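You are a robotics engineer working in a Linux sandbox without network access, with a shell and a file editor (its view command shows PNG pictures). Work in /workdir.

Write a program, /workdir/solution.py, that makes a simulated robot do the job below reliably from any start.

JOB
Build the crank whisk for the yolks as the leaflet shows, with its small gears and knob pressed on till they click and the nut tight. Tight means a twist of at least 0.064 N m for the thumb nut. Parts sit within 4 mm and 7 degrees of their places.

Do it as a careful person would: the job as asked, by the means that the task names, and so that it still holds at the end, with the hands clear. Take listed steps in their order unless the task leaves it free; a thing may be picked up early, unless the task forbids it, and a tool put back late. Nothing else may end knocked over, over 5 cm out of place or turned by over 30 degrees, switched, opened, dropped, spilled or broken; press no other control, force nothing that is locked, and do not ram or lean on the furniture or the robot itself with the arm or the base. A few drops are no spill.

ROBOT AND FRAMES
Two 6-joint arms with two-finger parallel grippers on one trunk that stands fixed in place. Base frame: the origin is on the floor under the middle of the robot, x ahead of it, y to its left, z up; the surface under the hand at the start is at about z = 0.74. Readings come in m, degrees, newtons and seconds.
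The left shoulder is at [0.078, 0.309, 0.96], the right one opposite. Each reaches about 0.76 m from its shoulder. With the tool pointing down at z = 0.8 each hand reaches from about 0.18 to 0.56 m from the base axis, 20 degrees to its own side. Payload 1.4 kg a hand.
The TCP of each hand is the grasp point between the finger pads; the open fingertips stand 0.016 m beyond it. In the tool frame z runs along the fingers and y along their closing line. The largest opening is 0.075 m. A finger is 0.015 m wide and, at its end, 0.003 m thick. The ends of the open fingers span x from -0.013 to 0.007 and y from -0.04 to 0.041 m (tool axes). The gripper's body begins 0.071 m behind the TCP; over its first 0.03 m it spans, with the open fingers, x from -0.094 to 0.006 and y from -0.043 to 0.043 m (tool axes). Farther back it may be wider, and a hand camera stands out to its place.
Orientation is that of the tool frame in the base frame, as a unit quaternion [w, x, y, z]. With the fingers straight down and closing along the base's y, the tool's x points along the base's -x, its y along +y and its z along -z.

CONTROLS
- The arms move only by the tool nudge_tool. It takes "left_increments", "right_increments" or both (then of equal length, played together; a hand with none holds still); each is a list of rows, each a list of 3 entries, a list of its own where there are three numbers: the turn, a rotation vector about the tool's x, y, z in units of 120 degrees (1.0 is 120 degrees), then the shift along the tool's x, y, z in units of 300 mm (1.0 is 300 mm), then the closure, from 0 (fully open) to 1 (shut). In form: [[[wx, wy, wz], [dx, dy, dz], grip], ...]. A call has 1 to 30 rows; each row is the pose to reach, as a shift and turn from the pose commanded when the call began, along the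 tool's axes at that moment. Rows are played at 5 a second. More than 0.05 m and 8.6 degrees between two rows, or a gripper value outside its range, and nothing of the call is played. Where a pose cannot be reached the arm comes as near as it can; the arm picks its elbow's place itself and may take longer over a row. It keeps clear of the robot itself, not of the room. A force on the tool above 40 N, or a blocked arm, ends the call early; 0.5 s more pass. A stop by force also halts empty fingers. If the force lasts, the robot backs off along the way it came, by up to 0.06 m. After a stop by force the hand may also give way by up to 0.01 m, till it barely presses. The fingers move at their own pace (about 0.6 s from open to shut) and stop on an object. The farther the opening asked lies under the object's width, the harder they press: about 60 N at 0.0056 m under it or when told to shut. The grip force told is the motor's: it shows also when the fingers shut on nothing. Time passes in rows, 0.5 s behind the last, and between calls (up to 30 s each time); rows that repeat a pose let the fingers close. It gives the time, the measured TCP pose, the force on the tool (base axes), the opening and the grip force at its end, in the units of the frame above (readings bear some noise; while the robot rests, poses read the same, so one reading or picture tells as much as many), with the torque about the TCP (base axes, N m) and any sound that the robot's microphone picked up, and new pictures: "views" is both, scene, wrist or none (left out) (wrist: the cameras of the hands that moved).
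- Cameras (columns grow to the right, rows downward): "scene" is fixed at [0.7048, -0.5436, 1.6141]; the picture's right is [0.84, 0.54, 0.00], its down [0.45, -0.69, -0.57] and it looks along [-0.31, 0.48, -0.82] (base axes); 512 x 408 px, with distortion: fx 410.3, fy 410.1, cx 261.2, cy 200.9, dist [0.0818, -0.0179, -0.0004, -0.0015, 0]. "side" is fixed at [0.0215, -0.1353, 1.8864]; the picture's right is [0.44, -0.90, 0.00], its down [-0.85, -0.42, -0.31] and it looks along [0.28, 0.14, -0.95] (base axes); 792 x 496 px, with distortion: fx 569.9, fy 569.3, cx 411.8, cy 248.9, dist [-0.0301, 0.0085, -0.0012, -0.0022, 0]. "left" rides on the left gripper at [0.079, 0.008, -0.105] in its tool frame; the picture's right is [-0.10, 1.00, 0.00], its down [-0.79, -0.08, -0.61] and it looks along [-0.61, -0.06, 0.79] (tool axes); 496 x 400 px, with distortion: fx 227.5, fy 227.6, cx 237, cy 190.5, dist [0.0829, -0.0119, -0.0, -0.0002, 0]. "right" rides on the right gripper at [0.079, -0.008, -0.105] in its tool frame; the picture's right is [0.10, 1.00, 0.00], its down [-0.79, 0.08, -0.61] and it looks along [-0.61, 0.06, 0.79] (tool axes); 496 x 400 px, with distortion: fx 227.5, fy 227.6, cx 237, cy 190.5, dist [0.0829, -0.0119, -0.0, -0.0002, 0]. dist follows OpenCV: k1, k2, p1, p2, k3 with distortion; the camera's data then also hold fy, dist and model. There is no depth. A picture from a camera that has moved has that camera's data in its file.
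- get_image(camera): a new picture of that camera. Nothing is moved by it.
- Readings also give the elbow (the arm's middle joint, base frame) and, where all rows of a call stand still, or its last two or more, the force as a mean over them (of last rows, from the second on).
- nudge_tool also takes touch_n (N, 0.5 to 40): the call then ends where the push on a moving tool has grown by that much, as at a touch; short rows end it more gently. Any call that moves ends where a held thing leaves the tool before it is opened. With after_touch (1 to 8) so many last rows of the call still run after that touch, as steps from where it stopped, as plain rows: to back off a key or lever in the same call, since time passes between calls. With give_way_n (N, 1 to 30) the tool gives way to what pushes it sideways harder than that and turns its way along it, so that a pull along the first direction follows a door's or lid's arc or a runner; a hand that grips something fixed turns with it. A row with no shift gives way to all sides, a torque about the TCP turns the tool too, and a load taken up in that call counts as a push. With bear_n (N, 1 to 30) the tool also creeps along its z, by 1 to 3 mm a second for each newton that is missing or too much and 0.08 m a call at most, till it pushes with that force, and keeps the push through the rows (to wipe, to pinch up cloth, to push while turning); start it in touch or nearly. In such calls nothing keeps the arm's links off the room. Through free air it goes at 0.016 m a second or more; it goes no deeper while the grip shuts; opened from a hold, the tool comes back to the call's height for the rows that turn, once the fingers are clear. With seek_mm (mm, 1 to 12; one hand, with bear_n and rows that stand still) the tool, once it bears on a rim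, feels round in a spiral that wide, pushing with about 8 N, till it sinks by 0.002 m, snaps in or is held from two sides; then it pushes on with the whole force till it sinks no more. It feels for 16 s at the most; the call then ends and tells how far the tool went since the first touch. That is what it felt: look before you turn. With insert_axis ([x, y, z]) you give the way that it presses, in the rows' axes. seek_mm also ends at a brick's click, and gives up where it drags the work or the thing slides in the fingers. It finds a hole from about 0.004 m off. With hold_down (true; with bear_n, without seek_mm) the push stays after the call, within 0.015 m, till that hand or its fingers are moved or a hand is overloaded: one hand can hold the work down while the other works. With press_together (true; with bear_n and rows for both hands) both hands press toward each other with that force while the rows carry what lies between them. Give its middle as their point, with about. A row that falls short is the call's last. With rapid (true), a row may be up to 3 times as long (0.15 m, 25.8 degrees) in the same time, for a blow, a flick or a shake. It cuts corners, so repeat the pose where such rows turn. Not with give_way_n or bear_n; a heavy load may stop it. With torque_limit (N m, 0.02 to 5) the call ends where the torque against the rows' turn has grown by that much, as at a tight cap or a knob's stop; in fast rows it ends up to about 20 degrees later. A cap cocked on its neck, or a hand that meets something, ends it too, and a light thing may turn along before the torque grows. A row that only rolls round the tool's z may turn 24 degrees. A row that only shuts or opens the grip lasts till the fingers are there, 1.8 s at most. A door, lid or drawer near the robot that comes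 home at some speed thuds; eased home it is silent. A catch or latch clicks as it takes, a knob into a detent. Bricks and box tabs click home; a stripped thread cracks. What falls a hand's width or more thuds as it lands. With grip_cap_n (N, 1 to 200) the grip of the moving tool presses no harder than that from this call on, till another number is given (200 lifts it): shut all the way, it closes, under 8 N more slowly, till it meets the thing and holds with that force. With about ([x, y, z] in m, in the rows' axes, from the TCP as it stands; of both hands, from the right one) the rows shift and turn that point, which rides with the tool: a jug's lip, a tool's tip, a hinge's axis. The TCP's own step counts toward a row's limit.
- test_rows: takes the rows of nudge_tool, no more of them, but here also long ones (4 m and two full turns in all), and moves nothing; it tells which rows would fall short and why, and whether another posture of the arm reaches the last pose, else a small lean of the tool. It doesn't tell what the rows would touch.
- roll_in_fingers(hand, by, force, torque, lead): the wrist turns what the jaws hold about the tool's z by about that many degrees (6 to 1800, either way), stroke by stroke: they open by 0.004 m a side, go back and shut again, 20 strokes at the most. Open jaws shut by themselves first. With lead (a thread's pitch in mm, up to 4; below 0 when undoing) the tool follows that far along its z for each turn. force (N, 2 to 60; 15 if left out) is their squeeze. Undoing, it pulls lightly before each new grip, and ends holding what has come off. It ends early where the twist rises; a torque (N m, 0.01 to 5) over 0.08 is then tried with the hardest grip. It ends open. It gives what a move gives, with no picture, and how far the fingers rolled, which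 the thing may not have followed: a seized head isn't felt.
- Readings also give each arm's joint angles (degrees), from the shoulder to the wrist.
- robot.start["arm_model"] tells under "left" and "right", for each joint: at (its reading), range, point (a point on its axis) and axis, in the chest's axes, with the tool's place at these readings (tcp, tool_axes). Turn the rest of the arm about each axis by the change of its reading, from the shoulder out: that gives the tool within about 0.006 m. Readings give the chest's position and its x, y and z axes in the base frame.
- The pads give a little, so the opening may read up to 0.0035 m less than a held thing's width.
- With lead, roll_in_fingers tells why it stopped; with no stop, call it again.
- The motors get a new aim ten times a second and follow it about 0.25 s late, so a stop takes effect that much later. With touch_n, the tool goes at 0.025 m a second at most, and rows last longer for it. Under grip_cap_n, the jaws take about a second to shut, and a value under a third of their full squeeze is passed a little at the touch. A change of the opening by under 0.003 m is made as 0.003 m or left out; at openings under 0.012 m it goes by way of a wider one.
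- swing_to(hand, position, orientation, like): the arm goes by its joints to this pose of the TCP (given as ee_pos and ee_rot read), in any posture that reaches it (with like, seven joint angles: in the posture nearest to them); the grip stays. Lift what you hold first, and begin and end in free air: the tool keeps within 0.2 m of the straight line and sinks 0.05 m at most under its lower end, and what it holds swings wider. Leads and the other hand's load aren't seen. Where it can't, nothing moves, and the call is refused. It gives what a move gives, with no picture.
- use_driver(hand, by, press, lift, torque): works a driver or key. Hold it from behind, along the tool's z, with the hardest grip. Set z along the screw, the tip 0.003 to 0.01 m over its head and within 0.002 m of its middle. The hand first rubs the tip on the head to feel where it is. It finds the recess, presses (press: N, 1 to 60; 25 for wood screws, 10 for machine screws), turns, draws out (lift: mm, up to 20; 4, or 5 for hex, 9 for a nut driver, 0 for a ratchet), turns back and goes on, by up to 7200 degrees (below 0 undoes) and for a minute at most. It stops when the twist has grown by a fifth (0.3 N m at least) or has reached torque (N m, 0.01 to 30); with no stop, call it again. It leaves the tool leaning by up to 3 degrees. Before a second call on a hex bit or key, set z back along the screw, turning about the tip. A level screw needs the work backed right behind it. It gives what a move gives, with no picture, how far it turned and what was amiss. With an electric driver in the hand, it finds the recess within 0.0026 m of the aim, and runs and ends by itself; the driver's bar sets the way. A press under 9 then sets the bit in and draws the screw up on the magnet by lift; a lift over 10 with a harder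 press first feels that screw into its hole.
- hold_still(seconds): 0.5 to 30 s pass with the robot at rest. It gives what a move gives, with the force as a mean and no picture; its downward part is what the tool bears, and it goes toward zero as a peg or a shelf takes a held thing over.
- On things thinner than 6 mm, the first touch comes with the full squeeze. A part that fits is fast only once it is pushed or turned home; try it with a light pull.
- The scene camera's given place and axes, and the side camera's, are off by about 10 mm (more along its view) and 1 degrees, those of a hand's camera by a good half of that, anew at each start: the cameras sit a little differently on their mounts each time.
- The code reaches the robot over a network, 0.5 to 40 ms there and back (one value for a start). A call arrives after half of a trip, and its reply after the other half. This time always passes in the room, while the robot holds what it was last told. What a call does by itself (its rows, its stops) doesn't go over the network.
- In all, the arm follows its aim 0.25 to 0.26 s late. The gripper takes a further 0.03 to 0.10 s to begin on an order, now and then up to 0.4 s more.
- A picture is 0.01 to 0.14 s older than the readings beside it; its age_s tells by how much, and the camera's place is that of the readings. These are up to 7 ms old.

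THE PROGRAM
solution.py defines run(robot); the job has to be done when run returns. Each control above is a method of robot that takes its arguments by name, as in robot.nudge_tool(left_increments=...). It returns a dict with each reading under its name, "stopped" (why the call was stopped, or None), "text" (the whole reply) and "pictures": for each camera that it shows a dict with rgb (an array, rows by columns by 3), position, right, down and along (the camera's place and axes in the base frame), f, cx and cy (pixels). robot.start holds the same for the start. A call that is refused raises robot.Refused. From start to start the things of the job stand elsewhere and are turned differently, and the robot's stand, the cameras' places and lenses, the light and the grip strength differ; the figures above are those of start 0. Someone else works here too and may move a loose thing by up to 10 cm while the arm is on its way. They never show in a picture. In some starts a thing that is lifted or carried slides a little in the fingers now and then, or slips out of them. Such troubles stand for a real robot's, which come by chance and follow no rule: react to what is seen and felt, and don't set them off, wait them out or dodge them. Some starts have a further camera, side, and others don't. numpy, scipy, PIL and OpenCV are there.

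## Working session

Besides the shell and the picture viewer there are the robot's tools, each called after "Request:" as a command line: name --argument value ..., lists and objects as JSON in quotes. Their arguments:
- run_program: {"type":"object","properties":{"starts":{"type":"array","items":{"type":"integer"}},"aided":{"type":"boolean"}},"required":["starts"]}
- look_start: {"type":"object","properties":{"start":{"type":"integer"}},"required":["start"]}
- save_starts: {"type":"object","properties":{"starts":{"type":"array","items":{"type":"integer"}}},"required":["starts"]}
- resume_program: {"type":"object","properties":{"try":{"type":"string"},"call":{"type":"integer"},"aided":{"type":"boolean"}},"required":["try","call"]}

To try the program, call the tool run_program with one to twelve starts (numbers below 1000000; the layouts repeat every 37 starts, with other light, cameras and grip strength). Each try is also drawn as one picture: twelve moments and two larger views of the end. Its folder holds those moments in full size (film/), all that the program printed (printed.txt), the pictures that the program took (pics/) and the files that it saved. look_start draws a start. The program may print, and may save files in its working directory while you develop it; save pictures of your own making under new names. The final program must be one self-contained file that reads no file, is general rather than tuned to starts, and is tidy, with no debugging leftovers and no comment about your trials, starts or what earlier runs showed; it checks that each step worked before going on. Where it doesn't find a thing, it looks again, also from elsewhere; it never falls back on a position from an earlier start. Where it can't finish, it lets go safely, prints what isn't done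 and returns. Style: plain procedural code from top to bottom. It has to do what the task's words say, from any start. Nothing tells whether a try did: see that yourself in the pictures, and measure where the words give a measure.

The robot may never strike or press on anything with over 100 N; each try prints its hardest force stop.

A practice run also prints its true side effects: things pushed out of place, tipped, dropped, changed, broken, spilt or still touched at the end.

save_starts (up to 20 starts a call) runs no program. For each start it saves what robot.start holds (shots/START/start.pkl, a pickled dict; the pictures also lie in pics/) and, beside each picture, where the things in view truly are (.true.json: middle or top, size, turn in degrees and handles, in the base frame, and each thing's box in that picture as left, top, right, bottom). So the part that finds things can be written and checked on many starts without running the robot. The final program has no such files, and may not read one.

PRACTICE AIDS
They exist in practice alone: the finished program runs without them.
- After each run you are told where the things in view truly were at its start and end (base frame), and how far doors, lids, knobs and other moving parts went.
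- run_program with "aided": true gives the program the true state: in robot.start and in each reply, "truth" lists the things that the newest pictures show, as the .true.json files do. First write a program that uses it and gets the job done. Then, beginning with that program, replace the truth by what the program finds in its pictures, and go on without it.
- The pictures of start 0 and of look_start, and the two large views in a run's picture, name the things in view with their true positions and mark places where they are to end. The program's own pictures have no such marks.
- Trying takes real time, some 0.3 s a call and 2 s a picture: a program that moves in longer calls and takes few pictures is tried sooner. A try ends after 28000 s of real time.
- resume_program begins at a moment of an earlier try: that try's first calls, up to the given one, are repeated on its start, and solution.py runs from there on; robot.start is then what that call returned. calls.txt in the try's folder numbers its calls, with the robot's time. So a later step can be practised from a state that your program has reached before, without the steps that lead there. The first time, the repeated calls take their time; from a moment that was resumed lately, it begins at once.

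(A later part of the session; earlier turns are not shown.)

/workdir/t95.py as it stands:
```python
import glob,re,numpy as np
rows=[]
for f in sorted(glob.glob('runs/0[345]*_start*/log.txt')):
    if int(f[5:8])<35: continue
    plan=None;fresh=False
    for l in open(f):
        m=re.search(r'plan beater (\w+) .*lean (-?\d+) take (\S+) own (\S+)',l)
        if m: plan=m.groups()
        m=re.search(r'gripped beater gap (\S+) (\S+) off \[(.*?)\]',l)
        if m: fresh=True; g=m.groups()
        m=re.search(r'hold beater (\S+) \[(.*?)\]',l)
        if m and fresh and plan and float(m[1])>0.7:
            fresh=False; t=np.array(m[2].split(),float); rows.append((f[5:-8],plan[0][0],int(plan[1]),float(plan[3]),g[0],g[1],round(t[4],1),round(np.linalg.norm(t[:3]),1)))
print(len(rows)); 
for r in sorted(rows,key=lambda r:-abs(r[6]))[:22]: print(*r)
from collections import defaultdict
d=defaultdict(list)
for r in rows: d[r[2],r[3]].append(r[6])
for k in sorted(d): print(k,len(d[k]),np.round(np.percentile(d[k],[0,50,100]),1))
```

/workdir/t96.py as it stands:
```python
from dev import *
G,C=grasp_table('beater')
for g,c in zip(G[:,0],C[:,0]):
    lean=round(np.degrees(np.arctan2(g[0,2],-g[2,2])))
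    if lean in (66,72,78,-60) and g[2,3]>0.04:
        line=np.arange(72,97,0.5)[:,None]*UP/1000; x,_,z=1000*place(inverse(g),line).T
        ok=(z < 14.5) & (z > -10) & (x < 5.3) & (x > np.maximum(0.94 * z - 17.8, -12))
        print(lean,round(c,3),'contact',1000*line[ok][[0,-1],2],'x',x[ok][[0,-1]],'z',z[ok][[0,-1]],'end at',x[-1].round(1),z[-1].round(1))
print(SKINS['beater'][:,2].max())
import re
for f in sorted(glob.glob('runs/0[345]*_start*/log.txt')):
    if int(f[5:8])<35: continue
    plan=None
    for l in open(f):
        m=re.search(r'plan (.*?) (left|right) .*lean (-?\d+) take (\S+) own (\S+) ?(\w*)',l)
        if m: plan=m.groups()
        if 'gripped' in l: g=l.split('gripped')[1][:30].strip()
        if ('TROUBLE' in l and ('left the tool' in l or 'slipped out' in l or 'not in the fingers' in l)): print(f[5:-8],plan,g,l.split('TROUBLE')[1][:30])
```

```bash
cd /workdir && cat src/e_space.py src/d_parts.py
```

```text
def finger_balls():
    """Balls that fill a finger: x, outward from the pad, z and radius."""
    z, back, thick = FINGER_SECTIONS[::-1].T
    balls, at = [], 0.0144
    while at > -0.06:
        r = np.interp(at, z, thick) / 2
        first = np.interp(at, z, back) + min(r, 0.001)
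        balls += [(x, r, at, r) for x in np.linspace(first, 0.0065 - r, 2 + int((0.0065 - r - first) / max(1.5 * r, 0.003)))]
        at -= max(1.3 * r, 0.003)
    return np.array(balls + [(-0.088, y, -0.062, 0.008) for y in (0.006, 0.018)])


FINGER_BALLS = finger_balls()
HAND_BALLS = np.array([(x, y, -78, 16) for x in (-78, -55, -32, -9) for y in (-44, -22, 0, 22, 44)]
                      + [(-44, 0, z, 35) for z in (-105, -135, -166)]
                      + [(x, 0, -122, 10) for x in (0, 15, 30, 45, 60)]
                      + [(86 + 0.79 * a, y, 0.61 * a - 114, 14) for a in (-11, 0, 11) for y in (-17, 0, 17)]) / 1000
# Balls along the links: the joint that carries each, its place in the upright arm, and its radius.
ARM_BALLS = [(1, (0.08, 0, z), 0.05) for z in (1.03, 1.1, 1.17, 1.224)] \
    + [(2, (x, 0, 1.284), 0.045) for x in (0.08, 0.125, 0.175, 0.225, 0.275, 0.325)] \
    + [(3, (0.33, 0, 1.24), 0.048), (3, (0.389, 0, 1.214), 0.048)]
BULK_BALLS = np.array([(-6, 0, -5, 30), (-25, 0, -40, 52), (-44, 0, -75, 68), (-44, 0, -125, 42), (-44, 0, -166, 42),
                       (30, 0, -122, 28), (86, 0, -114, 36)]) / 1000
JOINT_REACH = np.array([0.4, 0.4, 0.35, 0.25, 0.2, 0.13])
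PARK = np.radians([40, -20, 15, -17, 0, 40])
# Beyond this angle of the elbow, what is learnt about an arm's sag holds nowhere else.
STRETCHED = np.radians(-50)


def mirrored(hand, q):
    side = SIDE[hand]
    return q * (side, 1, 1, 1, side, side)


def hand_balls(gap):
    fingers = [FINGER_BALLS * (1, side, 1, 1) + (0, side * gap / 2, 0, 0) for side in (-1, 1)]
    return np.concatenate(fingers + [HAND_BALLS])


def arm_balls(hand, q):
    """Centres of the links' balls for a stack of postures, and their radii."""
    links = link_frames(hand, q)
    centres = [links[j][..., :3, :3] @ at + links[j][..., :3, 3] for j, at, _ in ARM_BALLS]
    return np.stack(centres, -2), np.array([r for _, _, r in ARM_BALLS])


def bulk_balls(hand, q):
    """A few large balls round a whole arm and what it holds."""
    arm, balls = ARMS[hand], BULK_BALLS
    if arm["held"] is not None:
        points = skin_points(arm["held"]["kind"], arm["hold"], 30)
        balls = np.r_[balls, np.c_[points, np.full(len(points), 0.008)]]
    centres, radii = arm_balls(hand, q)
    M = forward(hand, q)
    ends = balls[:, :3] @ np.swapaxes(M[..., :3, :3], -1, -2) + M[..., None, :3, 3]
    return np.concatenate([centres, ends], -2), np.r_[radii, balls[:, 3]]


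def obstacles(*but):
    """A search tree of the surfaces of all known things but these and the held ones."""
    but = [id(thing) for thing in but + tuple(arm["held"] for arm in ARMS.values())]
    things = [thing for thing in WORLD["things"] if id(thing) not in but]
    key = b"".join(thing["pose"].tobytes() for thing in things)
    trees = WORLD.setdefault("trees", {})
    if key not in trees:
        if len(trees) > 5:
            trees.clear()
        points = [place(thing["pose"], SKINS[thing["kind"]]) for thing in things]
        trees[key] = cKDTree(np.concatenate(points + [np.zeros((1, 3))]), balanced_tree=False, compact_nodes=False)
    return trees[key]


def ball_room(centres, radii, tree, most):
    """The least gap, up to most, between each set of balls and the table, the wall, its shelf and the things."""
    radii, z, wall = 1.15 * radii, centres[..., 2], WORLD["table"][2] - 0.015 - centres[..., 1]
    gaps = np.min([z - WORLD["floor"], wall, 1.32 + 0.6 * wall - z], 0) - radii
    least = np.minimum(gaps.min(-1), most)
    for low, high in ((0.015, 0.06), (0.005, 0.015), (-1, 0.005)):
        sets, group = np.flatnonzero(least > -0.001), (radii > low) & (radii <= high)
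        if group.any() and len(sets):
            gaps = tree.query(centres[sets][:, group], distance_upper_bound=radii[group].max() + most)[0] - radii[group]
            least[sets] = np.minimum(least[sets], gaps.min(-1))
    return least


def hand_room(poses, balls, tree, most=0.012):
    return ball_room(balls[:, :3] @ np.swapaxes(poses[:, :3, :3], 1, 2) + poses[:, None, :3, 3], balls[:, 3], tree, most)


def body_room(hand, q):
    """The gap between a hand and the robot's own stand and upper arm, or between the arm and the robot's mast,
    beyond what the robot keeps free itself."""
    M, balls = forward(hand, q), np.r_[HAND_BALLS, [(-0.006, y, -0.003, 0.019) for y in (-0.025, 0.025)]]
    centres = balls[:, :3] @ np.swapaxes(M[..., :3, :3], -1, -2) + M[..., None, :3, 3]
    links, radii = arm_balls(hand, q)
    stand = np.linalg.norm(np.maximum(np.abs(centres - (0, 0, 0.6)) - (0.165, 0.42, 0.25), 0), axis=-1) - 0.005
    upper = np.linalg.norm(centres[..., None, :] - links[..., None, :4, :], axis=-1).min(-1) - 0.07
    base = np.linalg.norm(centres - shoulder(hand) + 0.02 * UP, axis=-1) - 0.08
    both = np.concatenate([centres, links], -2)
    mast = np.hypot(both[..., 0] + 0.035, both[..., 1]) - 0.07 - 0.1 * (both[..., 2] > 1.38) - np.r_[balls[:, 3], radii]
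    return np.minimum((np.min([stand, upper, base], 0) - balls[:, 3]).min(-1), mast.min(-1))


def arms_apart(hand, q, other=None):
    """The gap between an arm in each of some postures and the other arm."""
    a, ra = bulk_balls(hand, q)
    b, rb = bulk_balls(OTHER[hand], ARMS[OTHER[hand]]["q"] if other is None else other)
    return (np.linalg.norm(a[..., None, :] - b, axis=-1) - ra[:, None] - rb).min((-1, -2))


def posture_room(hand, q, most=0.03, other=True):
    """The free room round an arm and what it holds, in each of some postures."""
    arm, tree = ARMS[hand], obstacles()
    balls = hand_balls(arm["gap"])
    if arm["held"] is not None:
        skin = SKINS[arm["held"]["kind"]]
        skin = place(arm["hold"], skin[::max(1, len(skin) // 250)])
        balls = np.r_[balls, np.c_[skin, np.zeros(len(skin))]]
    room = np.minimum(hand_room(true_tool(hand, q), balls, tree, most), ball_room(*arm_balls(hand, q), tree, most))
    room = np.where(body_room(hand, q) > 0, room, -1)
    return np.minimum(room, arms_apart(hand, q) - 0.005) if other else room


def joint_margin(q):
    """Degrees left to the nearest joint limit."""
    return np.degrees(np.minimum(q - JOINT_LOW, JOINT_HIGH - q).min(-1))


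def rough_joints(hand, poses):
    """A quick guess at joints_for, for many poses."""
    e = ARMS[hand]["errors"]
    R = turn(e[3:6])
    return backward(hand, inverse(frame(R, shoulder(hand) - R @ shoulder(hand) + e[:3])) @ poses) - e[6:12]


def route(hand, goal, count):
    """Postures that lead an arm to goal with room to spare, or None; count tells how many are tried at random.
    A load is kept over the table if it can be."""
    start = ARMS[hand]["q"]
    ends = np.array([start, goal])
    slack, tips = posture_room(hand, ends), forward(hand, ends)[:, :3, 3]
    random = WORLD["random"]
    raised = [q + np.radians([0, -lift, back, lift - back, 0, 0]) for q in (start, goal, (start + goal) / 2)
              for lift, back in ((6, 0), (14, 0), (14, 10), (28, 10), (40, 25))]
    scattered = start + (goal - start) * np.clip(random.uniform(-0.2, 1.2, (count, 1)), 0, 1)
    scattered += np.radians([0, -20, 0, 10, 0, 0] + random.normal(size=(count, 6)) * 18) * random.uniform(0.4, 1.3, (count, 1))
    nodes = np.clip(np.r_[raised, scattered, ARMS[hand]["trail"], [mirrored(hand, PARK)]], JOINT_LOW + 0.05, JOINT_HIGH - 0.05)
    nodes = np.r_[ends, nodes[posture_room(hand, nodes) > 0.015]]
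    lengths = np.linalg.norm((nodes[:, None] - nodes[None]) * JOINT_REACH, axis=-1) + 0.03
    if ARMS[hand]["held"] is not None:
        lengths += 0.4 * ~on_table(forward(hand, nodes)[:, :3, 3], 0.04)
    checked = set()
    for _ in range(400):
        total, before = dijkstra(lengths, indices=0, return_predecessors=True)
        if np.isinf(total[1]):
            return None
        path = [1]
        while path[-1]:
            path.append(before[path[-1]])
        for a, b in set(zip(path, path[1:])) - checked:
            q = np.linspace(nodes[a], nodes[b], 5 + int(np.linalg.norm((nodes[a] - nodes[b]) * JOINT_REACH) / 0.015))
            away = np.linalg.norm(forward(hand, q)[:, None, :3, 3] - tips, axis=-1)
            if (posture_room(hand, q) < np.minimum(0.028, (np.minimum(slack * 0.6, slack) - 0.001 + 0.2 * away).min(1))).any():
                lengths[a, b] = lengths[b, a] = np.inf
                break
            checked.add((a, b))
        else:
            return nodes[path[-2::-1]]
    return None


def park(hand):
    """Bring an arm up and aside. False if it finds no way."""
    goal = mirrored(hand, PARK)
    return np.abs(ARMS[hand]["q"] - goal).max() < 0.1 or any(travel(hand, goal, False) for _ in range(2))


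def travel(hand, goal, make_way=True, **options):
    """Bring an arm to a posture round all obstacles; the other arm makes way if it must. False if there is no way."""
    arm = ARMS[hand]
    way = route(hand, goal, 50) if arms_apart(hand, goal) > (0.05 if make_way else 0.01) else None
    if way is None and make_way and not park(OTHER[hand]) and park(hand):
        park(OTHER[hand])
    if way is None and arms_apart(hand, goal) > 0.01:
        way = route(hand, goal, 120)
    if way is None:
        return False
    arm["trail"] = np.r_[[arm["q"]], way]
    if arm["q"][2] < STRETCHED or arm["barred"] or abs(arm["sag"][2]) > MOST_SAG / 2:
        arm["sag"] = np.zeros(6)
    reply = swing(hand, way, **options)
    if reply["stopped"]:
        raise Trouble(f"the {hand} arm was stopped on its way: {reply['stopped']}")
    miss = twist_between(forward(hand, arm["q"]), forward(hand, goal))
    if np.linalg.norm(miss[:3]) > 0.01 and not arm["barred"]:
        note("RESYNC", hand, 1000 * miss[:3], np.degrees(miss[3:]), np.degrees(arm["sag"]))  #dev
        relax(hand)
    return np.linalg.norm(miss[:3]) < 0.02 and np.linalg.norm(miss[3:]) < 0.07


def toothed(count, root, tip, root_width, tip_width):
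    corners = ((root, -root_width), (tip, -tip_width), (tip, tip_width), (root, root_width))
    return [yaw_turn(360 * k / count)[:2, :2] @ corner for k in range(count) for corner in corners]


def block(x0, x1, y0, y1, low, high):
    return prism([(x0, y0), (x1, y0), (x1, y1), (x0, y1)], low, high)


def surface(solids, spacing=0.0025):
    """Points spread over shapes, to keep clear of."""
    points = []
    for solid in solids:
        if solid["kind"] == "wire":
            points.append(along_lines(solid["path"][:-1], solid["path"][1:], spacing)[0])
        elif solid["kind"] == "prism":
            flat = solid["outline"]
            grid = np.stack(np.meshgrid(*[np.arange(a, b, spacing) for a, b in zip(flat.min(0), flat.max(0))]), -1)
            grid = grid.reshape(-1, 2)
            grid = grid[inside([solid], np.c_[grid, np.full(len(grid), (solid["low"] + solid["high"]) / 2)])]
            rim = along_lines(flat, np.roll(flat, -1, 0), spacing)[0]
            levels = np.linspace(solid["low"], solid["high"], 2 + int((solid["high"] - solid["low"]) / spacing))
            points += [np.c_[grid, np.full(len(grid), z)] for z in levels[[0, -1]]]
            points += [np.c_[rim, np.full(len(rim), z)] for z in levels]
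        else:
            profile = solid["profile"]
            for r, z in np.r_[profile, along_lines(profile, np.roll(profile, -1, 0), spacing)[0]]:
                angle = np.arange(0, 1, 1 / np.ceil(1 + 6.3 * r / spacing)) * 2 * np.pi
                points.append(solid["at"] + np.c_[r * np.cos(angle), r * np.sin(angle), z + 0 * angle])
    return np.concatenate(points)


# Sizes are in mm, from the middle of each part's foot.
SOCKETS = [(21, -16), (-21, -16)]
POST = (0, 25)
CAGE = [(3, 19.7), (14.7, 22.4), (19.1, 32.1), (18.2, 46), (10.7, 56), (3, 65.3)]
SHAPES = {
    "bowl": [revolved([(0, 0), (61.5, 0), (62.3, 5.5), (0, 5.5)]),
             revolved([(58, 6), (69.6, 88), (67, 88), (55.3, 6)], clear=True)]
    + [revolved([(0, 5), (8.7, 5), (8.7, 25), (5.85, 25), (2.8, 22), (2.8, 7), (0, 7)], *at) for at in SOCKETS],
    "beater": [revolved([(0, 0), (1.1, 0), (2.66, 2.1), (2.66, 97.6), (0, 97.6)])]
    + [wire([yaw_turn(30 + 60 * k) @ (r, 0, z) for r, z in CAGE], 0.9) for k in range(6)],
    "lid": [revolved([(0, 0), (65.5, 0), (65.5, 8.9), (73.4, 8.9), (74.55, 20.8), (68.5, 20.8), (68.5, 15), (0, 15)]),
            revolved([(0, 14), (4.8, 14), (4.8, 69), (2.8, 69.5), (2.5, 79), (0, 79)], *POST),
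            block(-126.5, -73, -10.7, 10.7, 12, 24.5)]
    + [revolved([(0, 14.9), (3.4, 14.9), (3.4, 15.05), (0, 15.05)], *at) for at in SOCKETS],
    "small gear": [prism(toothed(12, 10.14, 13.41, 1.83, 0.96), 0, 10),
                   revolved([(0, 9.99), (7.5, 9.99), (7.5, 15), (6.4, 16), (0, 16)])],
    "drive gear": [prism(toothed(33, 32.1, 35.15, 2.0, 0.8), 0, 8.8),
                   revolved([(5.1, 8.79), (10.25, 8.79), (10.25, 36.5), (8, 36.5), (8, 52), (5.1, 52)])],
    "cover": [revolved([(0, 0), (67.5, 0), (67.5, 19.4), (0, 19.4)], clear=True),
              revolved([(11.6, 22), (17, 22), (17, 35), (11.6, 35)], *POST)],
    "crank": [revolved([(8.4, 0), (15, 0), (15, 15.8), (8.4, 15.8)]),
              prism([(12, -7.45)] + [(57.8 + 7.45 * np.sin(a), -7.45 * np.cos(a)) for a in np.linspace(0, np.pi, 7)]
                    + [(12, 7.45)], 0, 3.3),
              revolved([(0, 1), (3.83, 1), (3.83, 17.3), (1.9, 20), (0, 20)], 58.1, 0)],
    "nut": [revolved([(3.05, 0), (13.55, 0), (13.55, 3), (12.3, 3.5), (12.3, 14.9), (3.05, 14.9)])],
    "knob": [revolved([(6.1, 0), (9.4, 0), (9.55, 15.3), (12.3, 22), (12.36, 31.7), (11, 34.4), (6.7, 38.1), (0, 38.1),
                       (0, 16), (4.3, 16), (4.3, 2)])],
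    "green board": [block(-135, 135, -155, 155, 0, 10)],
    "wooden board": [block(-125, 125, -145, 145, 0, 10)]
    + [revolved([(3, 9), (11, 9), (11, 26), (3, 26)], x, -102) for x in (-50, 50)],
    "leaflet": [block(-210, 210, 0, 285, -3, 0)],
}
# Under the clear cover the lid is told by its own edges together with those of the cover and the crank's hub.
CASINGS = {"cover": [revolved(1000 * solid["profile"] + (0, 15), *1000 * solid["at"][:2], solid["clear"]) for solid in SHAPES["cover"]],
           "crank": [revolved(1000 * SHAPES["crank"][0]["profile"] + (0, 51.5), *POST)]}
HULLS = dict(SHAPES, **{
    "beater": [SHAPES["beater"][0], revolved([(r + 0.5, z) for r, z in CAGE])],
    "small gear": [revolved([(0, 0), (11.5, 0), (11.5, 8), (10.5, 10), (7.5, 10), (7.5, 16), (0, 16)])],
    "cover": [revolved([(66, 0), (67.5, 0), (67.5, 19.4), (0, 19.4), (0, 18.5), (66, 18.5)]), SHAPES["cover"][1]],
    "drive gear": [revolved([(0, 0), (33.5, 0), (33.5, 9), (0, 9)]), SHAPES["drive gear"][1]],
})
SKINS = {kind: surface(solids, 0.006 if kind == "leaflet" else 0.0025) for kind, solids in HULLS.items()}
BOARDS = ("green board", "wooden board")

# count: how many there are; shade: redness, blueness and lightness against the table (None for steel);
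# spot, size: the middle of its patch in a picture, and its blur; yaw_step: how finely its turn is searched;
# repeat: after how many degrees it looks the same; rests: the tilts at which it lies still, the usual one first;
# support: the share of its edges that pictures of it show at the least.
KINDS = {
    "bowl": dict(count=1, shade=(-0.57, -0.02, -0.28), spot=(0, 0, 5), size=40, yaw_step=6, repeat=360,
                 rests=[0], support=0.42),
    "lid": dict(count=1, shade=(-0.66, -0.01, -0.1), spot=(0, 0, 15), size=45, yaw_step=4, repeat=360,
                rests=[0], support=0.55),
    "drive gear": dict(count=1, shade=(0.85, -0.23, -0.48), spot=(0, 0, 12), size=18, yaw_step=3.6, repeat=360 / 33,
                       rests=[0, 120], support=0.3),
    "small gear": dict(count=2, shade=(0.26, -1.02, -0.6), spot=(0, 0, 8), size=6, yaw_step=10, repeat=30,
                       rests=[0, 117, 180], support=0.24),
    "nut": dict(count=1, shade=(0, 0, -0.97), spot=(0, 0, 7), size=6, yaw_step=360, repeat=360,
                rests=[0, 92, 180], support=0.58),
    "knob": dict(count=1, shade=(0.25, -0.37, -0.15), spot=(0, 0, 21), size=6, yaw_step=360, repeat=360,
                 rests=[82, 0, 180], support=0.45),
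    "cover": dict(count=1, shade=(0.04, -0.12, 0.15), spot=(0, 25, 34), size=2, yaw_step=5, repeat=360,
                  rests=[0], support=0.42),
    "beater": dict(count=2, shade=None, spot=(0, 0, 44), size=8, yaw_step=20, repeat=60,
                   rests=[105], support=0.4),
    "crank": dict(count=1, shade=None, spot=(12, 0, 8), size=8, yaw_step=8, repeat=360,
                  rests=[0], support=0.48),
}
```

```bash
cd /workdir && cp -r src tmp/src_050 && python3 t95.py | tail -30; python3 t96.py; cat ed.py; ls runs/050_start216/*.pgz | tail -12; ls runs/050_start500500/*.pgz | tail -12
```

```text
038_start57 l 72 2.831 4.8 50.0 -2.9 4.2
043_start107 l 72 2.831 4.9 50.5 -2.8 3.5
050_start700777 l 48 1.734 4.7 60.4 2.6 4.8
050_start114 l 72 3.262 4.8 53.3 -2.5 5.3
038_start44 l 72 3.834 4.3 52.1 2.4 1.4
038_start49 l 78 3.584 4.6 52.0 -2.4 3.9
040_start97 l 72 2.787 4.6 52.4 -2.4 4.9
040_start93 l 78 3.584 4.7 49.4 -2.3 6.1
050_start100 l 72 3.491 4.7 50.9 -2.3 4.9
038_start83 l 78 3.584 4.6 50.2 -2.2 4.2
042_start78 l 72 3.262 4.6 59.5 -2.2 3.3
050_start220 l 78 3.584 4.6 53.1 -2.0 3.6
037_start50 l 72 3.262 4.9 49.7 -1.9 4.4
040_start79 l 72 3.262 4.7 58.4 -1.9 4.9
040_start79 l 72 2.831 4.7 57.4 1.9 1.8
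043_start106 l 78 3.561 4.5 49.8 1.9 3.8
(48, 1.734) 1 [2.6 2.6 2.6]
(60, 2.737) 1 [-1.2 -1.2 -1.2]
(66, 2.538) 1 [-1.7 -1.7 -1.7]
(66, 2.559) 5 [-0.8  0.   0.9]
(66, 2.995) 2 [-0.9  1.2  3.3]
(66, 3.09) 3 [-1.5 -0.5 -0.2]
(72, 2.787) 3 [-2.4 -1.1  1.5]
(72, 2.831) 13 [-37.4  -1.3   1.9]
(72, 3.262) 32 [-2.5 -0.4  4.1]
(72, 3.491) 7 [-3.3 -1.1  0.3]
(72, 3.834) 1 [2.4 2.4 2.4]
(78, 3.561) 13 [-1.5 -0.5  1.9]
(78, 3.584) 21 [-3.6 -0.8  0.3]
(78, 4.199) 1 [1.2 1.2 1.2]
-60 3.166 contact [72.  79.5] x [-1.37  5.13] z [12.8   9.05] end at 19.9 0.5
-60 2.674 contact [72. 80.] x [-1.87  5.06] z [9.8 5.8] end at 19.4 -2.5
-60 2.893 contact [76.5 87. ] x [-4.11  4.98] z [14.38  9.13] end at 13.2 4.4
-60 2.348 contact [75.  87.5] x [-5.91  4.92] z [12.13  5.88] end at 12.7 1.4
-60 2.131 contact [72.5 88.5] x [-8.74  5.12] z [9.38 1.38] end at 12.0 -2.6
-60 2.893 contact [84.5 95. ] x [-3.82  5.27] z [14.22  8.97] end at 6.6 8.2
-60 2.326 contact [82.5 95.5] x [-6.05  5.21] z [12.22  5.72] end at 6.1 5.2
-60 2.131 contact [80. 96.] x [-8.88  4.97] z [9.47 1.47] end at 5.4 1.2
-60 3.766 contact [92.  96.5] x [-3.96 -0.07] z [14.3  12.05] end at -0.1 12.0
-60 2.876 contact [90.  96.5] x [-6.2  -0.57] z [12.3   9.05] end at -0.6 9.1
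-60 2.449 contact [88.  96.5] x [-8.59 -1.23] z [9.3  5.05] end at -1.2 5.0
66 3.09 contact [72.  83.5] x [  0.41 -10.09] z [12.71  8.03] end at -22.0 2.7
66 2.559 contact [72. 85.] x [ -0.09 -11.96] z [9.71 4.42] end at -22.5 -0.3
66 2.995 contact [75.5 91. ] x [ 4.22 -9.94] z [14.4  8.1] end at -15.0 5.9
66 2.538 contact [74.  92.5] x [  5.09 -11.81] z [12.01  4.49] end at -15.5 2.9
66 2.355 contact [73.5 91.5] x [  4.88 -11.56] z [8.21 0.89] end at -16.1 -1.1
66 2.995 contact [83.  96.5] x [ 4.37 -7.96] z [14.47  8.98] end at -8.0 9.0
66 2.538 contact [81.5 96.5] x [ 5.24 -8.46] z [12.08  5.98] end at -8.5 6.0
66 2.355 contact [81.  96.5] x [ 5.03 -9.13] z [8.28 1.98] end at -9.1 2.0
66 3.757 contact [91.  96.5] x [ 4.07 -0.96] z [14.33 12.1 ] end at -1.0 12.1
66 3.033 contact [89.5 96.5] x [ 4.94 -1.46] z [11.94  9.1 ] end at -1.5 9.1
66 2.725 contact [88.5 96.5] x [ 5.18 -2.12] z [8.35 5.1 ] end at -2.1 5.1
72 3.491 contact [72.  81.5] x [ 0.45 -8.58] z [12.61  9.67] end at -22.8 5.0
72 2.831 contact [72.  84.5] x [ -0.05 -11.94] z [9.61 5.75] end at -23.3 2.0
72 2.702 contact [72.  83.5] x [ -0.72 -11.65] z [5.61 2.06] end at -24.0 -2.0
72 3.262 contact [75. 89.] x [ 4.89 -8.43] z [14.05  9.72] end at -15.6 7.4
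72 2.787 contact [74.5 92. ] x [  4.86 -11.78] z [11.21  5.8 ] end at -16.1 4.4
72 2.597 contact [73.5 91.5] x [  5.15 -11.97] z [7.51 1.95] end at -16.7 0.4
72 3.262 contact [82.5 96.5] x [ 5.05 -8.27] z [14.1   9.78] end at -8.3 9.8
72 2.787 contact [82.  96.5] x [ 5.02 -8.77] z [11.26  6.78] end at -8.8 6.8
72 2.597 contact [81.5 96.5] x [ 4.83 -9.43] z [7.41 2.78] end at -9.4 2.8
72 3.834 contact [90.  96.5] x [ 5.21 -0.98] z [14.15 12.15] end at -1.0 12.1
72 3.282 contact [89.5 96.5] x [ 5.18 -1.48] z [11.31  9.15] end at -1.5 9.1
72 3.025 contact [89.  96.5] x [ 4.99 -2.14] z [7.46 5.15] end at -2.1 5.1
78 3.909 contact [72. 80.] x [ 0.48 -7.35] z [12.51 10.84] end at -23.5 7.4
78 3.175 contact [72. 83.] x [ -0.02 -10.78] z [9.51 7.22] end at -24.0 4.4
78 2.95 contact [72.  83.5] x [ -0.69 -11.94] z [5.51 3.12] end at -24.7 0.4
78 3.584 contact [75.  87.5] x [ 5.04 -7.18] z [13.48 10.88] end at -16.0 9.0
78 3.051 contact [74.5 90.5] x [  5.03 -10.62] z [10.58  7.26] end at -16.5 6.0
78 2.855 contact [74. 91.] x [  4.85 -11.77] z [6.69 3.15] end at -17.2 2.0
78 3.561 contact [82.5 95.5] x [ 5.21 -7.51] z [13.51 10.81] end at -8.5 10.6
78 3.051 contact [82.  96.5] x [ 5.19 -8.99] z [10.62  7.6 ] end at -9.0 7.6
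78 2.855 contact [81.5 96.5] x [ 5.02 -9.65] z [6.72 3.6 ] end at -9.7 3.6
78 4.199 contact [90.5 96.5] x [ 4.88 -0.99] z [13.44 12.2 ] end at -1.0 12.2
78 3.622 contact [90.  96.5] x [ 4.87 -1.49] z [10.55  9.2 ] end at -1.5 9.2
78 3.283 contact [89.  96.5] x [ 5.18 -2.16] z [6.76 5.2 ] end at -2.2 5.2
0.09759999999999999
037_start45 None bowl gap 5.5 58.6 off [0.99 1  the right arm was stopped on 
037_start45 ('small gear', 'right', '0', '0.992', '1.755', '') small gear gap 20.6 56.4 off  the small gear is not in the 
037_start45 ('drive gear', 'right', '18', '0.446', '1.054', '') drive gear gap 19.4 57.8 off  the drive gear is not in the 
038_start44 ('small gear', 'left', '0', '0.978', '1.755', '') small gear gap 20.3 49.9 off  the small gear is not in the 
040_start74 ('beater', 'left', '108', '0.449', '4.787', 'stage') beater gap 0.0 46.1 off [ 0.0  the beater is not in the fing
040_start78 ('beater', 'left', '78', '1.341', '4.199', '') beater gap 4.0 60.4 off [ 0.9  the left hand was stopped: st
040_start91 ('small gear', 'right', '84', '0.783', '4.485', '') small gear gap 20.0 50.8 off  the right arm was stopped on 
042_start78 None beater gap 4.7 60.0 off [-0.2  the beater has slipped out of
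043_start102 ('beater', 'left', '78', '1.135', '3.584', '') beater gap 4.8 50.6 off [ 0.0  the beater is not in the fing
043_start102 ('beater', 'left', '108', '0.44', '4.787', 'stage') beater gap 4.8 51.4 off [ 0.2  the beater is not in the fing
043_start106 ('beater', 'left', '78', '0.98', '3.561', '') beater gap 4.5 49.8 off [-0.4  the left hand was stopped: st
043_start107 ('beater', 'right', '-60', '0.44', '2.479', 'stage') beater gap 13.5 50.1 off [-1.  the beater is not in the fing
043_start107 ('beater', 'left', '72', '1.176', '3.262', '') beater gap 4.6 49.8 off [ 0.4  the beater is not in the fing
043_start107 ('cover', 'right', '24', '0.425', '1.66', '') cover gap 32.4 48.8 off [0.28  the right arm was stopped on 
050_start217 ('beater', 'left', '78', '1.027', '3.584', '') beater gap 4.4 49.3 off [0.01  the right arm was stopped on 
050_start222 ('beater', 'left', '96', '2.419', '5.085', 'stage') beater gap 4.4 59.8 off [-0.3  the left arm was stopped on i
050_start812345 ('beater', 'right', '-60', '0.823', '2.479', 'stage') beater gap 4.6 55.7 off [ 0.2  the right arm was stopped on 
def sub(f,a,b,n=1):
    f=[x for x in __import__('glob').glob(f'/workdir/src/{f}_*.py')][0] if len(f)==1 else f
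    s=open(f).read(); assert s.count(a)>=1,(f,a); open(f,'w').write(s.replace(a,b,n))
def fn(f,name,new):
    import re,glob
    f=glob.glob(f'/workdir/src/{f}_*.py')[0]; s=open(f).read()
    m=re.search(r'^def '+name+r'\(.*?(?=^\n\n^\S|\Z)',s,re.S|re.M); assert m,name
    open(f,'w').write(s[:m.start()]+new.strip('\n')+'\n'+s[m.end():])
runs/050_start216/s0673_checkbeater.pgz
runs/050_start216/s0681_inspectbeater.pgz
runs/050_start216/s0785_deckbeater.pgz
runs/050_start216/s0861_inspectbeater.pgz
runs/050_start216/s0956_deckbeater.pgz
runs/050_start216/s1030_inspectbeater.pgz
runs/050_start216/s1123_deckbeater.pgz
runs/050_start216/s1209_deckbeater.pgz
runs/050_start216/s1289_deckbeater.pgz
runs/050_start216/s1359_inspectbeater.pgz
runs/050_start216/s1460_deckbeater.pgz
runs/050_start216/s1468_inspectlid.pgz
runs/050_start500500/s0290_inspectbeater.pgz
runs/050_start500500/s0298_inspectsmallgear.pgz
runs/050_start500500/s0304_inspectsmallgear.pgz
runs/050_start500500/s0312_inspectnut.pgz
runs/050_start500500/s0318_hoverbeater.pgz
runs/050_start500500/s0349_inspectbeater.pgz
runs/050_start500500/s0353_hoverbeater.pgz
runs/050_start500500/s0376_seatbeater.pgz
runs/050_start500500/s0392_inspectlid.pgz
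runs/050_start500500/s0398_inspectbeater.pgz
runs/050_start500500/s0426_inspectlid.pgz
runs/050_start500500/s0437_inspectbeater.pgz
```

```bash
cd /workdir && W=170 ./L 050_start216 300 | head -30; echo; W=170 ./L 050_start500500 350 | head -24; ls runs/050_start216/*seatb*; ls runs/050_start500500/*seatb*; cat src/zdev.py
```

```text
== 050_start216
[301 203s] in sight 1.0
[301 204s] hover beater 1.325 [-0.32 -0.66 -0.59]
[310 204s] gripped beater gap 4.6 59.3 off [0.04 -0.39 -0.76]
[320 206s] base bowl 1.209 [-0.34 -0.3 0.4 ] [[0.1, -0.6, -0.6], [-0.1, -0.4, -0.5]]
[320 206s] hold beater 0.341 [-4.53 4.95 -2.28 -2.77 -1.79 2.17]
[322 207s] base bowl 1.202 [-0.1 -0.28 0.09] [[0.3, -0.5, -0.7], [0.1, -0.2, -0.5]]
[322 208s] hold beater 0.76 [-32.28 -0.96 50.81 0.53 -37.35 -0.46]
[322 208s] room [8.56 -3.64] [12.] 104.651
[322 208s] TROUBLE the beater cannot be brought home as it is held ['attempt', 'fit_part', 'place_part', 'line_up']
[336 209s] held up at 0.006 [0.91 0.09 12.44]
[336 209s] put beater [0.91 0.09 12.44] gap 4.4
[338 209s] > nudge heard: thud
[346 211s] inspect beater [-0.04, 0.17] trust 0.173 moved [24.56 -6.47 -26.23] tilt 105.948
[357 254s] seek 0.17 ['beater'] {'beater': ['b0.00', 'b0.56', 'b0.00', 'b0.00', 'b0.00', 'b0.00', 'b0.60']}
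[425 306s] seek 2 ['beater'] {'beater': ['b0.62', 'b0.00', 'b0.00', 'b0.00', 'b0.00', 'b0.00', 'b0.53', 'b0.00']}
[445 308s] base bowl 1.278 [0.16 0.26 -0.54] [[0.4, -0.3, -0.7], [0.7, -1.1, -1.0], [-0.5, -0.6, 0.2], [-0.6, 0.2, 0.8]]
[445 353s] search whisk beater [0.22 0.25 0.26 0.21 0.36 0.32 0.31 0.31 0.29 0.06 0.12 0.2 ] 12
[513 399s] seek 2 [] {'beater': ['b0.00', 'b0.00', 'b0.00', 'b0.00', 'b0.53', 'b0.00', 'b0.00', 'b0.00', 'b0.00']}
[521 402s] inspect beater [0.75, 0.91] trust 0.907 moved [0.72 1.21 0.85] tilt 104.931
[521 405s] plan beater left direct inf cost 10.888 lean 102 take 1.11 own 5.513 stage
[527 406s] inspect knob [0.44, 1.49] trust 1.487 moved [3.05 -9.25 0.58] tilt 80.276
[535 407s] inspect cover [1.43] trust 1.434 moved [0.31 -0.14 0.46] tilt 0.357
[541 408s] inspect crank [1.49] trust 1.493 moved [-0.09 0.02 0.06] tilt 0.027
[547 408s] inspect beater [1.41] trust 1.415 moved [-2.53 1.35 3.5 ] tilt 106.419
[547 411s] plan beater left direct inf cost 11.142 lean 114 take 1.06 own 6.278 stage
[551 411s] in sight 1.0
[551 411s] hover beater 1.15 [1.75 -0.98 -0.53]
[566 411s] gripped beater gap 4.6 58.6 off [-0.93 0.96 -3.46]
[576 411s] put beater [-0.3 1.05 -0.21] gap 4.6

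== 050_start500500
[353 251s] in sight 1.0
[353 252s] hover beater 1.152 [1.36 -2.33 -1.15]
[362 252s] gripped beater gap 4.8 55.2 off [0.81 -0.28 0.31]
[376 254s] base bowl 1.42 [0.3 0.58 -0.57] [[0.6, 0.4, -0.1], [0.1, 0.1, -0.1]]
[376 254s] hold beater 1.448 [-17.1 -1.26 36.04 -36.42 -26.01 -22.61]
[376 254s] room [-8.24 -8.24] [12.] 107.572
[376 254s] TROUBLE the beater cannot be brought home as it is held ['attempt', 'fit_part', 'place_part', 'line_up']
[380 256s] no view 1 ['right']
[380 256s] no view 1.3 ['right']
[385 258s] no view 1 ['right']
[385 258s] no view 1.3 ['right']
[392 264s] inspect lid [1.02, 1.04] trust 1.036 moved [1.98 -1.72 -1.24] tilt 0.486
[392 264s] no view 1 ['right']
[392 264s] no view 1.3 ['right']
[395 264s] no view 1 ['right']
[395 264s] no view 1.3 ['right']
[398 267s] inspect beater [0.78, 0.84] trust 0.842 moved [1.02 -0.39 -0.02] tilt 106.069
[398 277s] TROUBLE the left hand finds no way ['attempt', 'recover', 'put_aside', 'put', 'go_to']
[400 287s] TROUBLE the left hand finds no way ['attempt', 'recover', 'put_aside', 'put', 'go_to']
[402 296s] TROUBLE the left hand finds no way ['attempt', 'recover', 'put_aside', 'put', 'go_to']
[404 307s] TROUBLE the left hand finds no way ['attempt', 'recover', 'put_aside', 'put', 'go_to']
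[406 318s] TROUBLE the left hand finds no way ['attempt', 'recover', 'put_aside', 'put', 'go_to']
[408 330s] TROUBLE the left hand finds no way ['attempt', 'recover', 'put_aside', 'put', 'go_to']
runs/050_start216/s0320_seatbeater.jpg
runs/050_start216/s0320_seatbeater.pgz
runs/050_start216/s0322_seatbeater.jpg
runs/050_start216/s0322_seatbeater.pgz
runs/050_start216/s0611_seatbeater.jpg
runs/050_start216/s0611_seatbeater.pgz
runs/050_start216/s0623_seatbeater.jpg
runs/050_start216/s0623_seatbeater.pgz
runs/050_start216/s0627_seatbeater.jpg
runs/050_start216/s0627_seatbeater.pgz
runs/050_start216/s0631_seatbeater.jpg
runs/050_start216/s0631_seatbeater.pgz
runs/050_start216/s0657_seatbeater.jpg
runs/050_start216/s0657_seatbeater.pgz
runs/050_start500500/s0376_seatbeater.jpg
runs/050_start500500/s0376_seatbeater.pgz


# ---- dev helpers
import pickle, time, json, os, glob, traceback
np.set_printoptions(precision=2, suppress=True, linewidth=200, legacy='1.25')
DEV = dict(calls=0, n=0, t0=time.time())
STD = ['time_s', 'chest position', 'chest axes'] + [h + '_' + k for h in SIDE for k in ('ee_pos', 'ee_rot', 'force', 'wrist_torque', 'finger_gap', 'finger_force', 'joint angles', 'elbow', 'mean force')]
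class Counted:
    def __init__(s, r): s.r = r; s.start = r.start; s.Refused = r.Refused
    def __getattr__(s, k):
        f = getattr(s.r, k)
        def g(**a):
            DEV['calls'] += 1; r = f(**a); DEV['time'] = r.get('time_s', 0)
            if 'truth' in r: DEV['truth'] = r['truth']
            odd = [l for l in r['text'].split('\n') if l.split(':')[0] not in STD and 'joints allow' not in l and 'stops so far' not in l]
            if odd and k not in ('get_image', 'test_rows'): note('  >', k[:5], ' | '.join(odd)[:400])
            return r
        return g
def note(*a):
    with open('log.txt', 'a') as f: print(f"[{DEV['calls']} {time.process_time():.0f}s]", *[round(float(x), 3) if isinstance(x, (float, np.floating)) else x for x in a], file=f)
def slim(V): return [{k: x for k, x in v.items() if k not in ('features', 'matches', 'fields', 'clear')} for v in V]
def keep_survey(V, misfit):
    note('survey', len(V), misfit); tr = WORLD['robot'].start.get('truth')
    if tr is None: return
    for t in WORLD['robot'].get_image(camera='scene')['truth']:
        if not any(u['name'] == t['name'] and np.linalg.norm(np.subtract(u['centre'], t['centre'])) < .01 for u in tr): tr.append(t)
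    pickle.dump((slim(V), tr, {h: (ARMS[h]['errors'], ARMS[h]['mount']) for h in SIDE}), open('survey.pkl', 'wb'))
def checkpoint(tag):
    W = {k: v for k, v in WORLD.items() if k not in ('robot', 'reply', 'trees')}
    pickle.dump((W, ARMS, DEV.get('time')), open(f"ck_{DEV['calls']}.pkl", 'wb')); note('CHECKPOINT', tag)
def restore(robot):
    """After resume_program: load the checkpoint named in /workdir/ck.txt (try call)."""
    if robot.start.get('time_s', 9) < 5: return False
    run, call = open('/workdir/ck.txt').read().split()
    W, A, T = pickle.load(open(f'/workdir/runs/{run}/ck_{call}.pkl', 'rb'))
    G = {h: ARMS[h]['given'] for h in SIDE}; WORLD.update(W); ARMS.update(A); [t.setdefault('level', TABLE) for t in W['things'] if t.get('built')]; [(a.setdefault('barred', False), a.setdefault('trail', [a['q']]), a.setdefault('given', G[h])) for h, a in A.items()]; DEV['calls'] = int(call); note('restored', run, call); return True
def virt(v, P, size, px=300, gamma=.75):
    eye = v['camera'][:3, 3]; d = unit(P - eye); r = unit(np.cross(d, UP)); dn = np.cross(d, r); a = (np.arange(px) - px / 2 + .5) * size / px
    uv = project(v, P + a[None, :, None] * r + a[:, None, None] * dn).astype(np.float32)
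    im = cv2.remap(v['rgb'], uv, None, cv2.INTER_CUBIC); im = (255 * (im / 255) ** gamma).astype(np.uint8)
    def to(Q):
        X = np.asarray(Q) - eye; X = X / (X @ d)[..., None] * np.linalg.norm(P - eye); return np.stack([X @ r, X @ dn], -1) * px / size + px / 2 - .5
    return im, to
def snap(tag, views, items, centre=None, size=None):
    """Save the views, with the edges of (kind, pose) items drawn in, and the data."""
    DEV['n'] += 1; name = f"s{DEV['calls']:04d}_{tag.replace(' ', '')}"; ims = []
    centre = spot_of(*items[0]) if centre is None else centre; size = size or max(.07, 1.3 * np.ptp(SKINS[items[0][0]], axis=0).max())
    for v in views:
        im, to = virt(v, centre, size); raw = im.copy()
        for (kind, pose), col in zip(items, [(255, 0, 255), (255, 255, 0), (0, 255, 0)]):
            P, _ = part_edges(SHAPES[kind], pose, v, [(SHAPES[k], M) for k, M in items if M is not pose]); P = P[sample(v['clear'], project(v, P)) > .99]
            for p in to(P): cv2.circle(im, tuple(int(c) for c in np.round(p * 8)), 6, col, -1, cv2.LINE_AA, 3)
        cv2.putText(im, name[1:] + ' ' + v['hand'][0], (3, 12), 0, .4, (255, 255, 0)); ims += [raw, im]
    cv2.imwrite(name + '.jpg', np.concatenate(ims, 1)[..., ::-1])
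    V = [dict({k: x for k, x in v.items() if k != 'fields'}, clear=v['clear'].astype(np.uint8), rgb=cv2.imencode('.png', v['rgb'])[1]) for v in views]
    import gzip; pickle.dump((V, items, WORLD['things'], WORLD['table'], DEV.get('truth')), gzip.open(name + '.pgz', 'wb', 1))
def weigh(hand, last):
    arm = ARMS[hand]; kind = arm['held']['kind']; u = load_lead(hand, last) / HANDLING[kind]['mass'] / FRICTION
    d = (last - arm['q'] + arm['sag'] + load_lead(hand, last)) / FRICTION
    with open('mass.txt', 'a') as f: print(DEV['calls'], kind, round(u @ d / (u @ u), 3), round(1 / np.linalg.norm(u), 3), np.degrees(last - arm['q']), np.degrees(arm['sag']), file=f)
def nut_truth(always=False):
    if not (DEV.get('nut') or always): return ''
    return [(t['name'][:7], t['yaw']) for t in WORLD['robot'].get_image(camera='scene').get('truth', []) if t['name'][:7] in ('thumb n', 'crank a', 'beating', 'gear li', 'gear co')]
def judge():
    """Truth of the finished whisk in the lid's frame."""
    tr = []
    for cam in ('scene', 'left', 'right'):
        for t in WORLD['robot'].get_image(camera=cam).get('truth', []):
            if not any(u['name'] == t['name'] and u['centre'] == t['centre'] for u in tr): tr.append(t)
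    B = [t for t in tr if t['name'] == 'beating bowl']
    if not B: return
    M = inverse(frame(yaw_turn(B[0]['yaw']), np.array(B[0]['centre']) - (0, 0, .044)))
    note('JUDGE', *[(t['name'].split()[-1][:5], *(1000 * place(M, t['centre'])).round().astype(int).tolist(), int(wrap(t['yaw'] - B[0]['yaw'])), t['tilt']) for t in tr if 'board' not in t['name'] and 'leaf' not in t['name'] and t is not B[0]])
DEV['nut'] = os.path.exists('/workdir/nut.txt')
_survey = survey
def survey():
    if not restore(WORLD['robot']): _survey(); checkpoint('survey')
```

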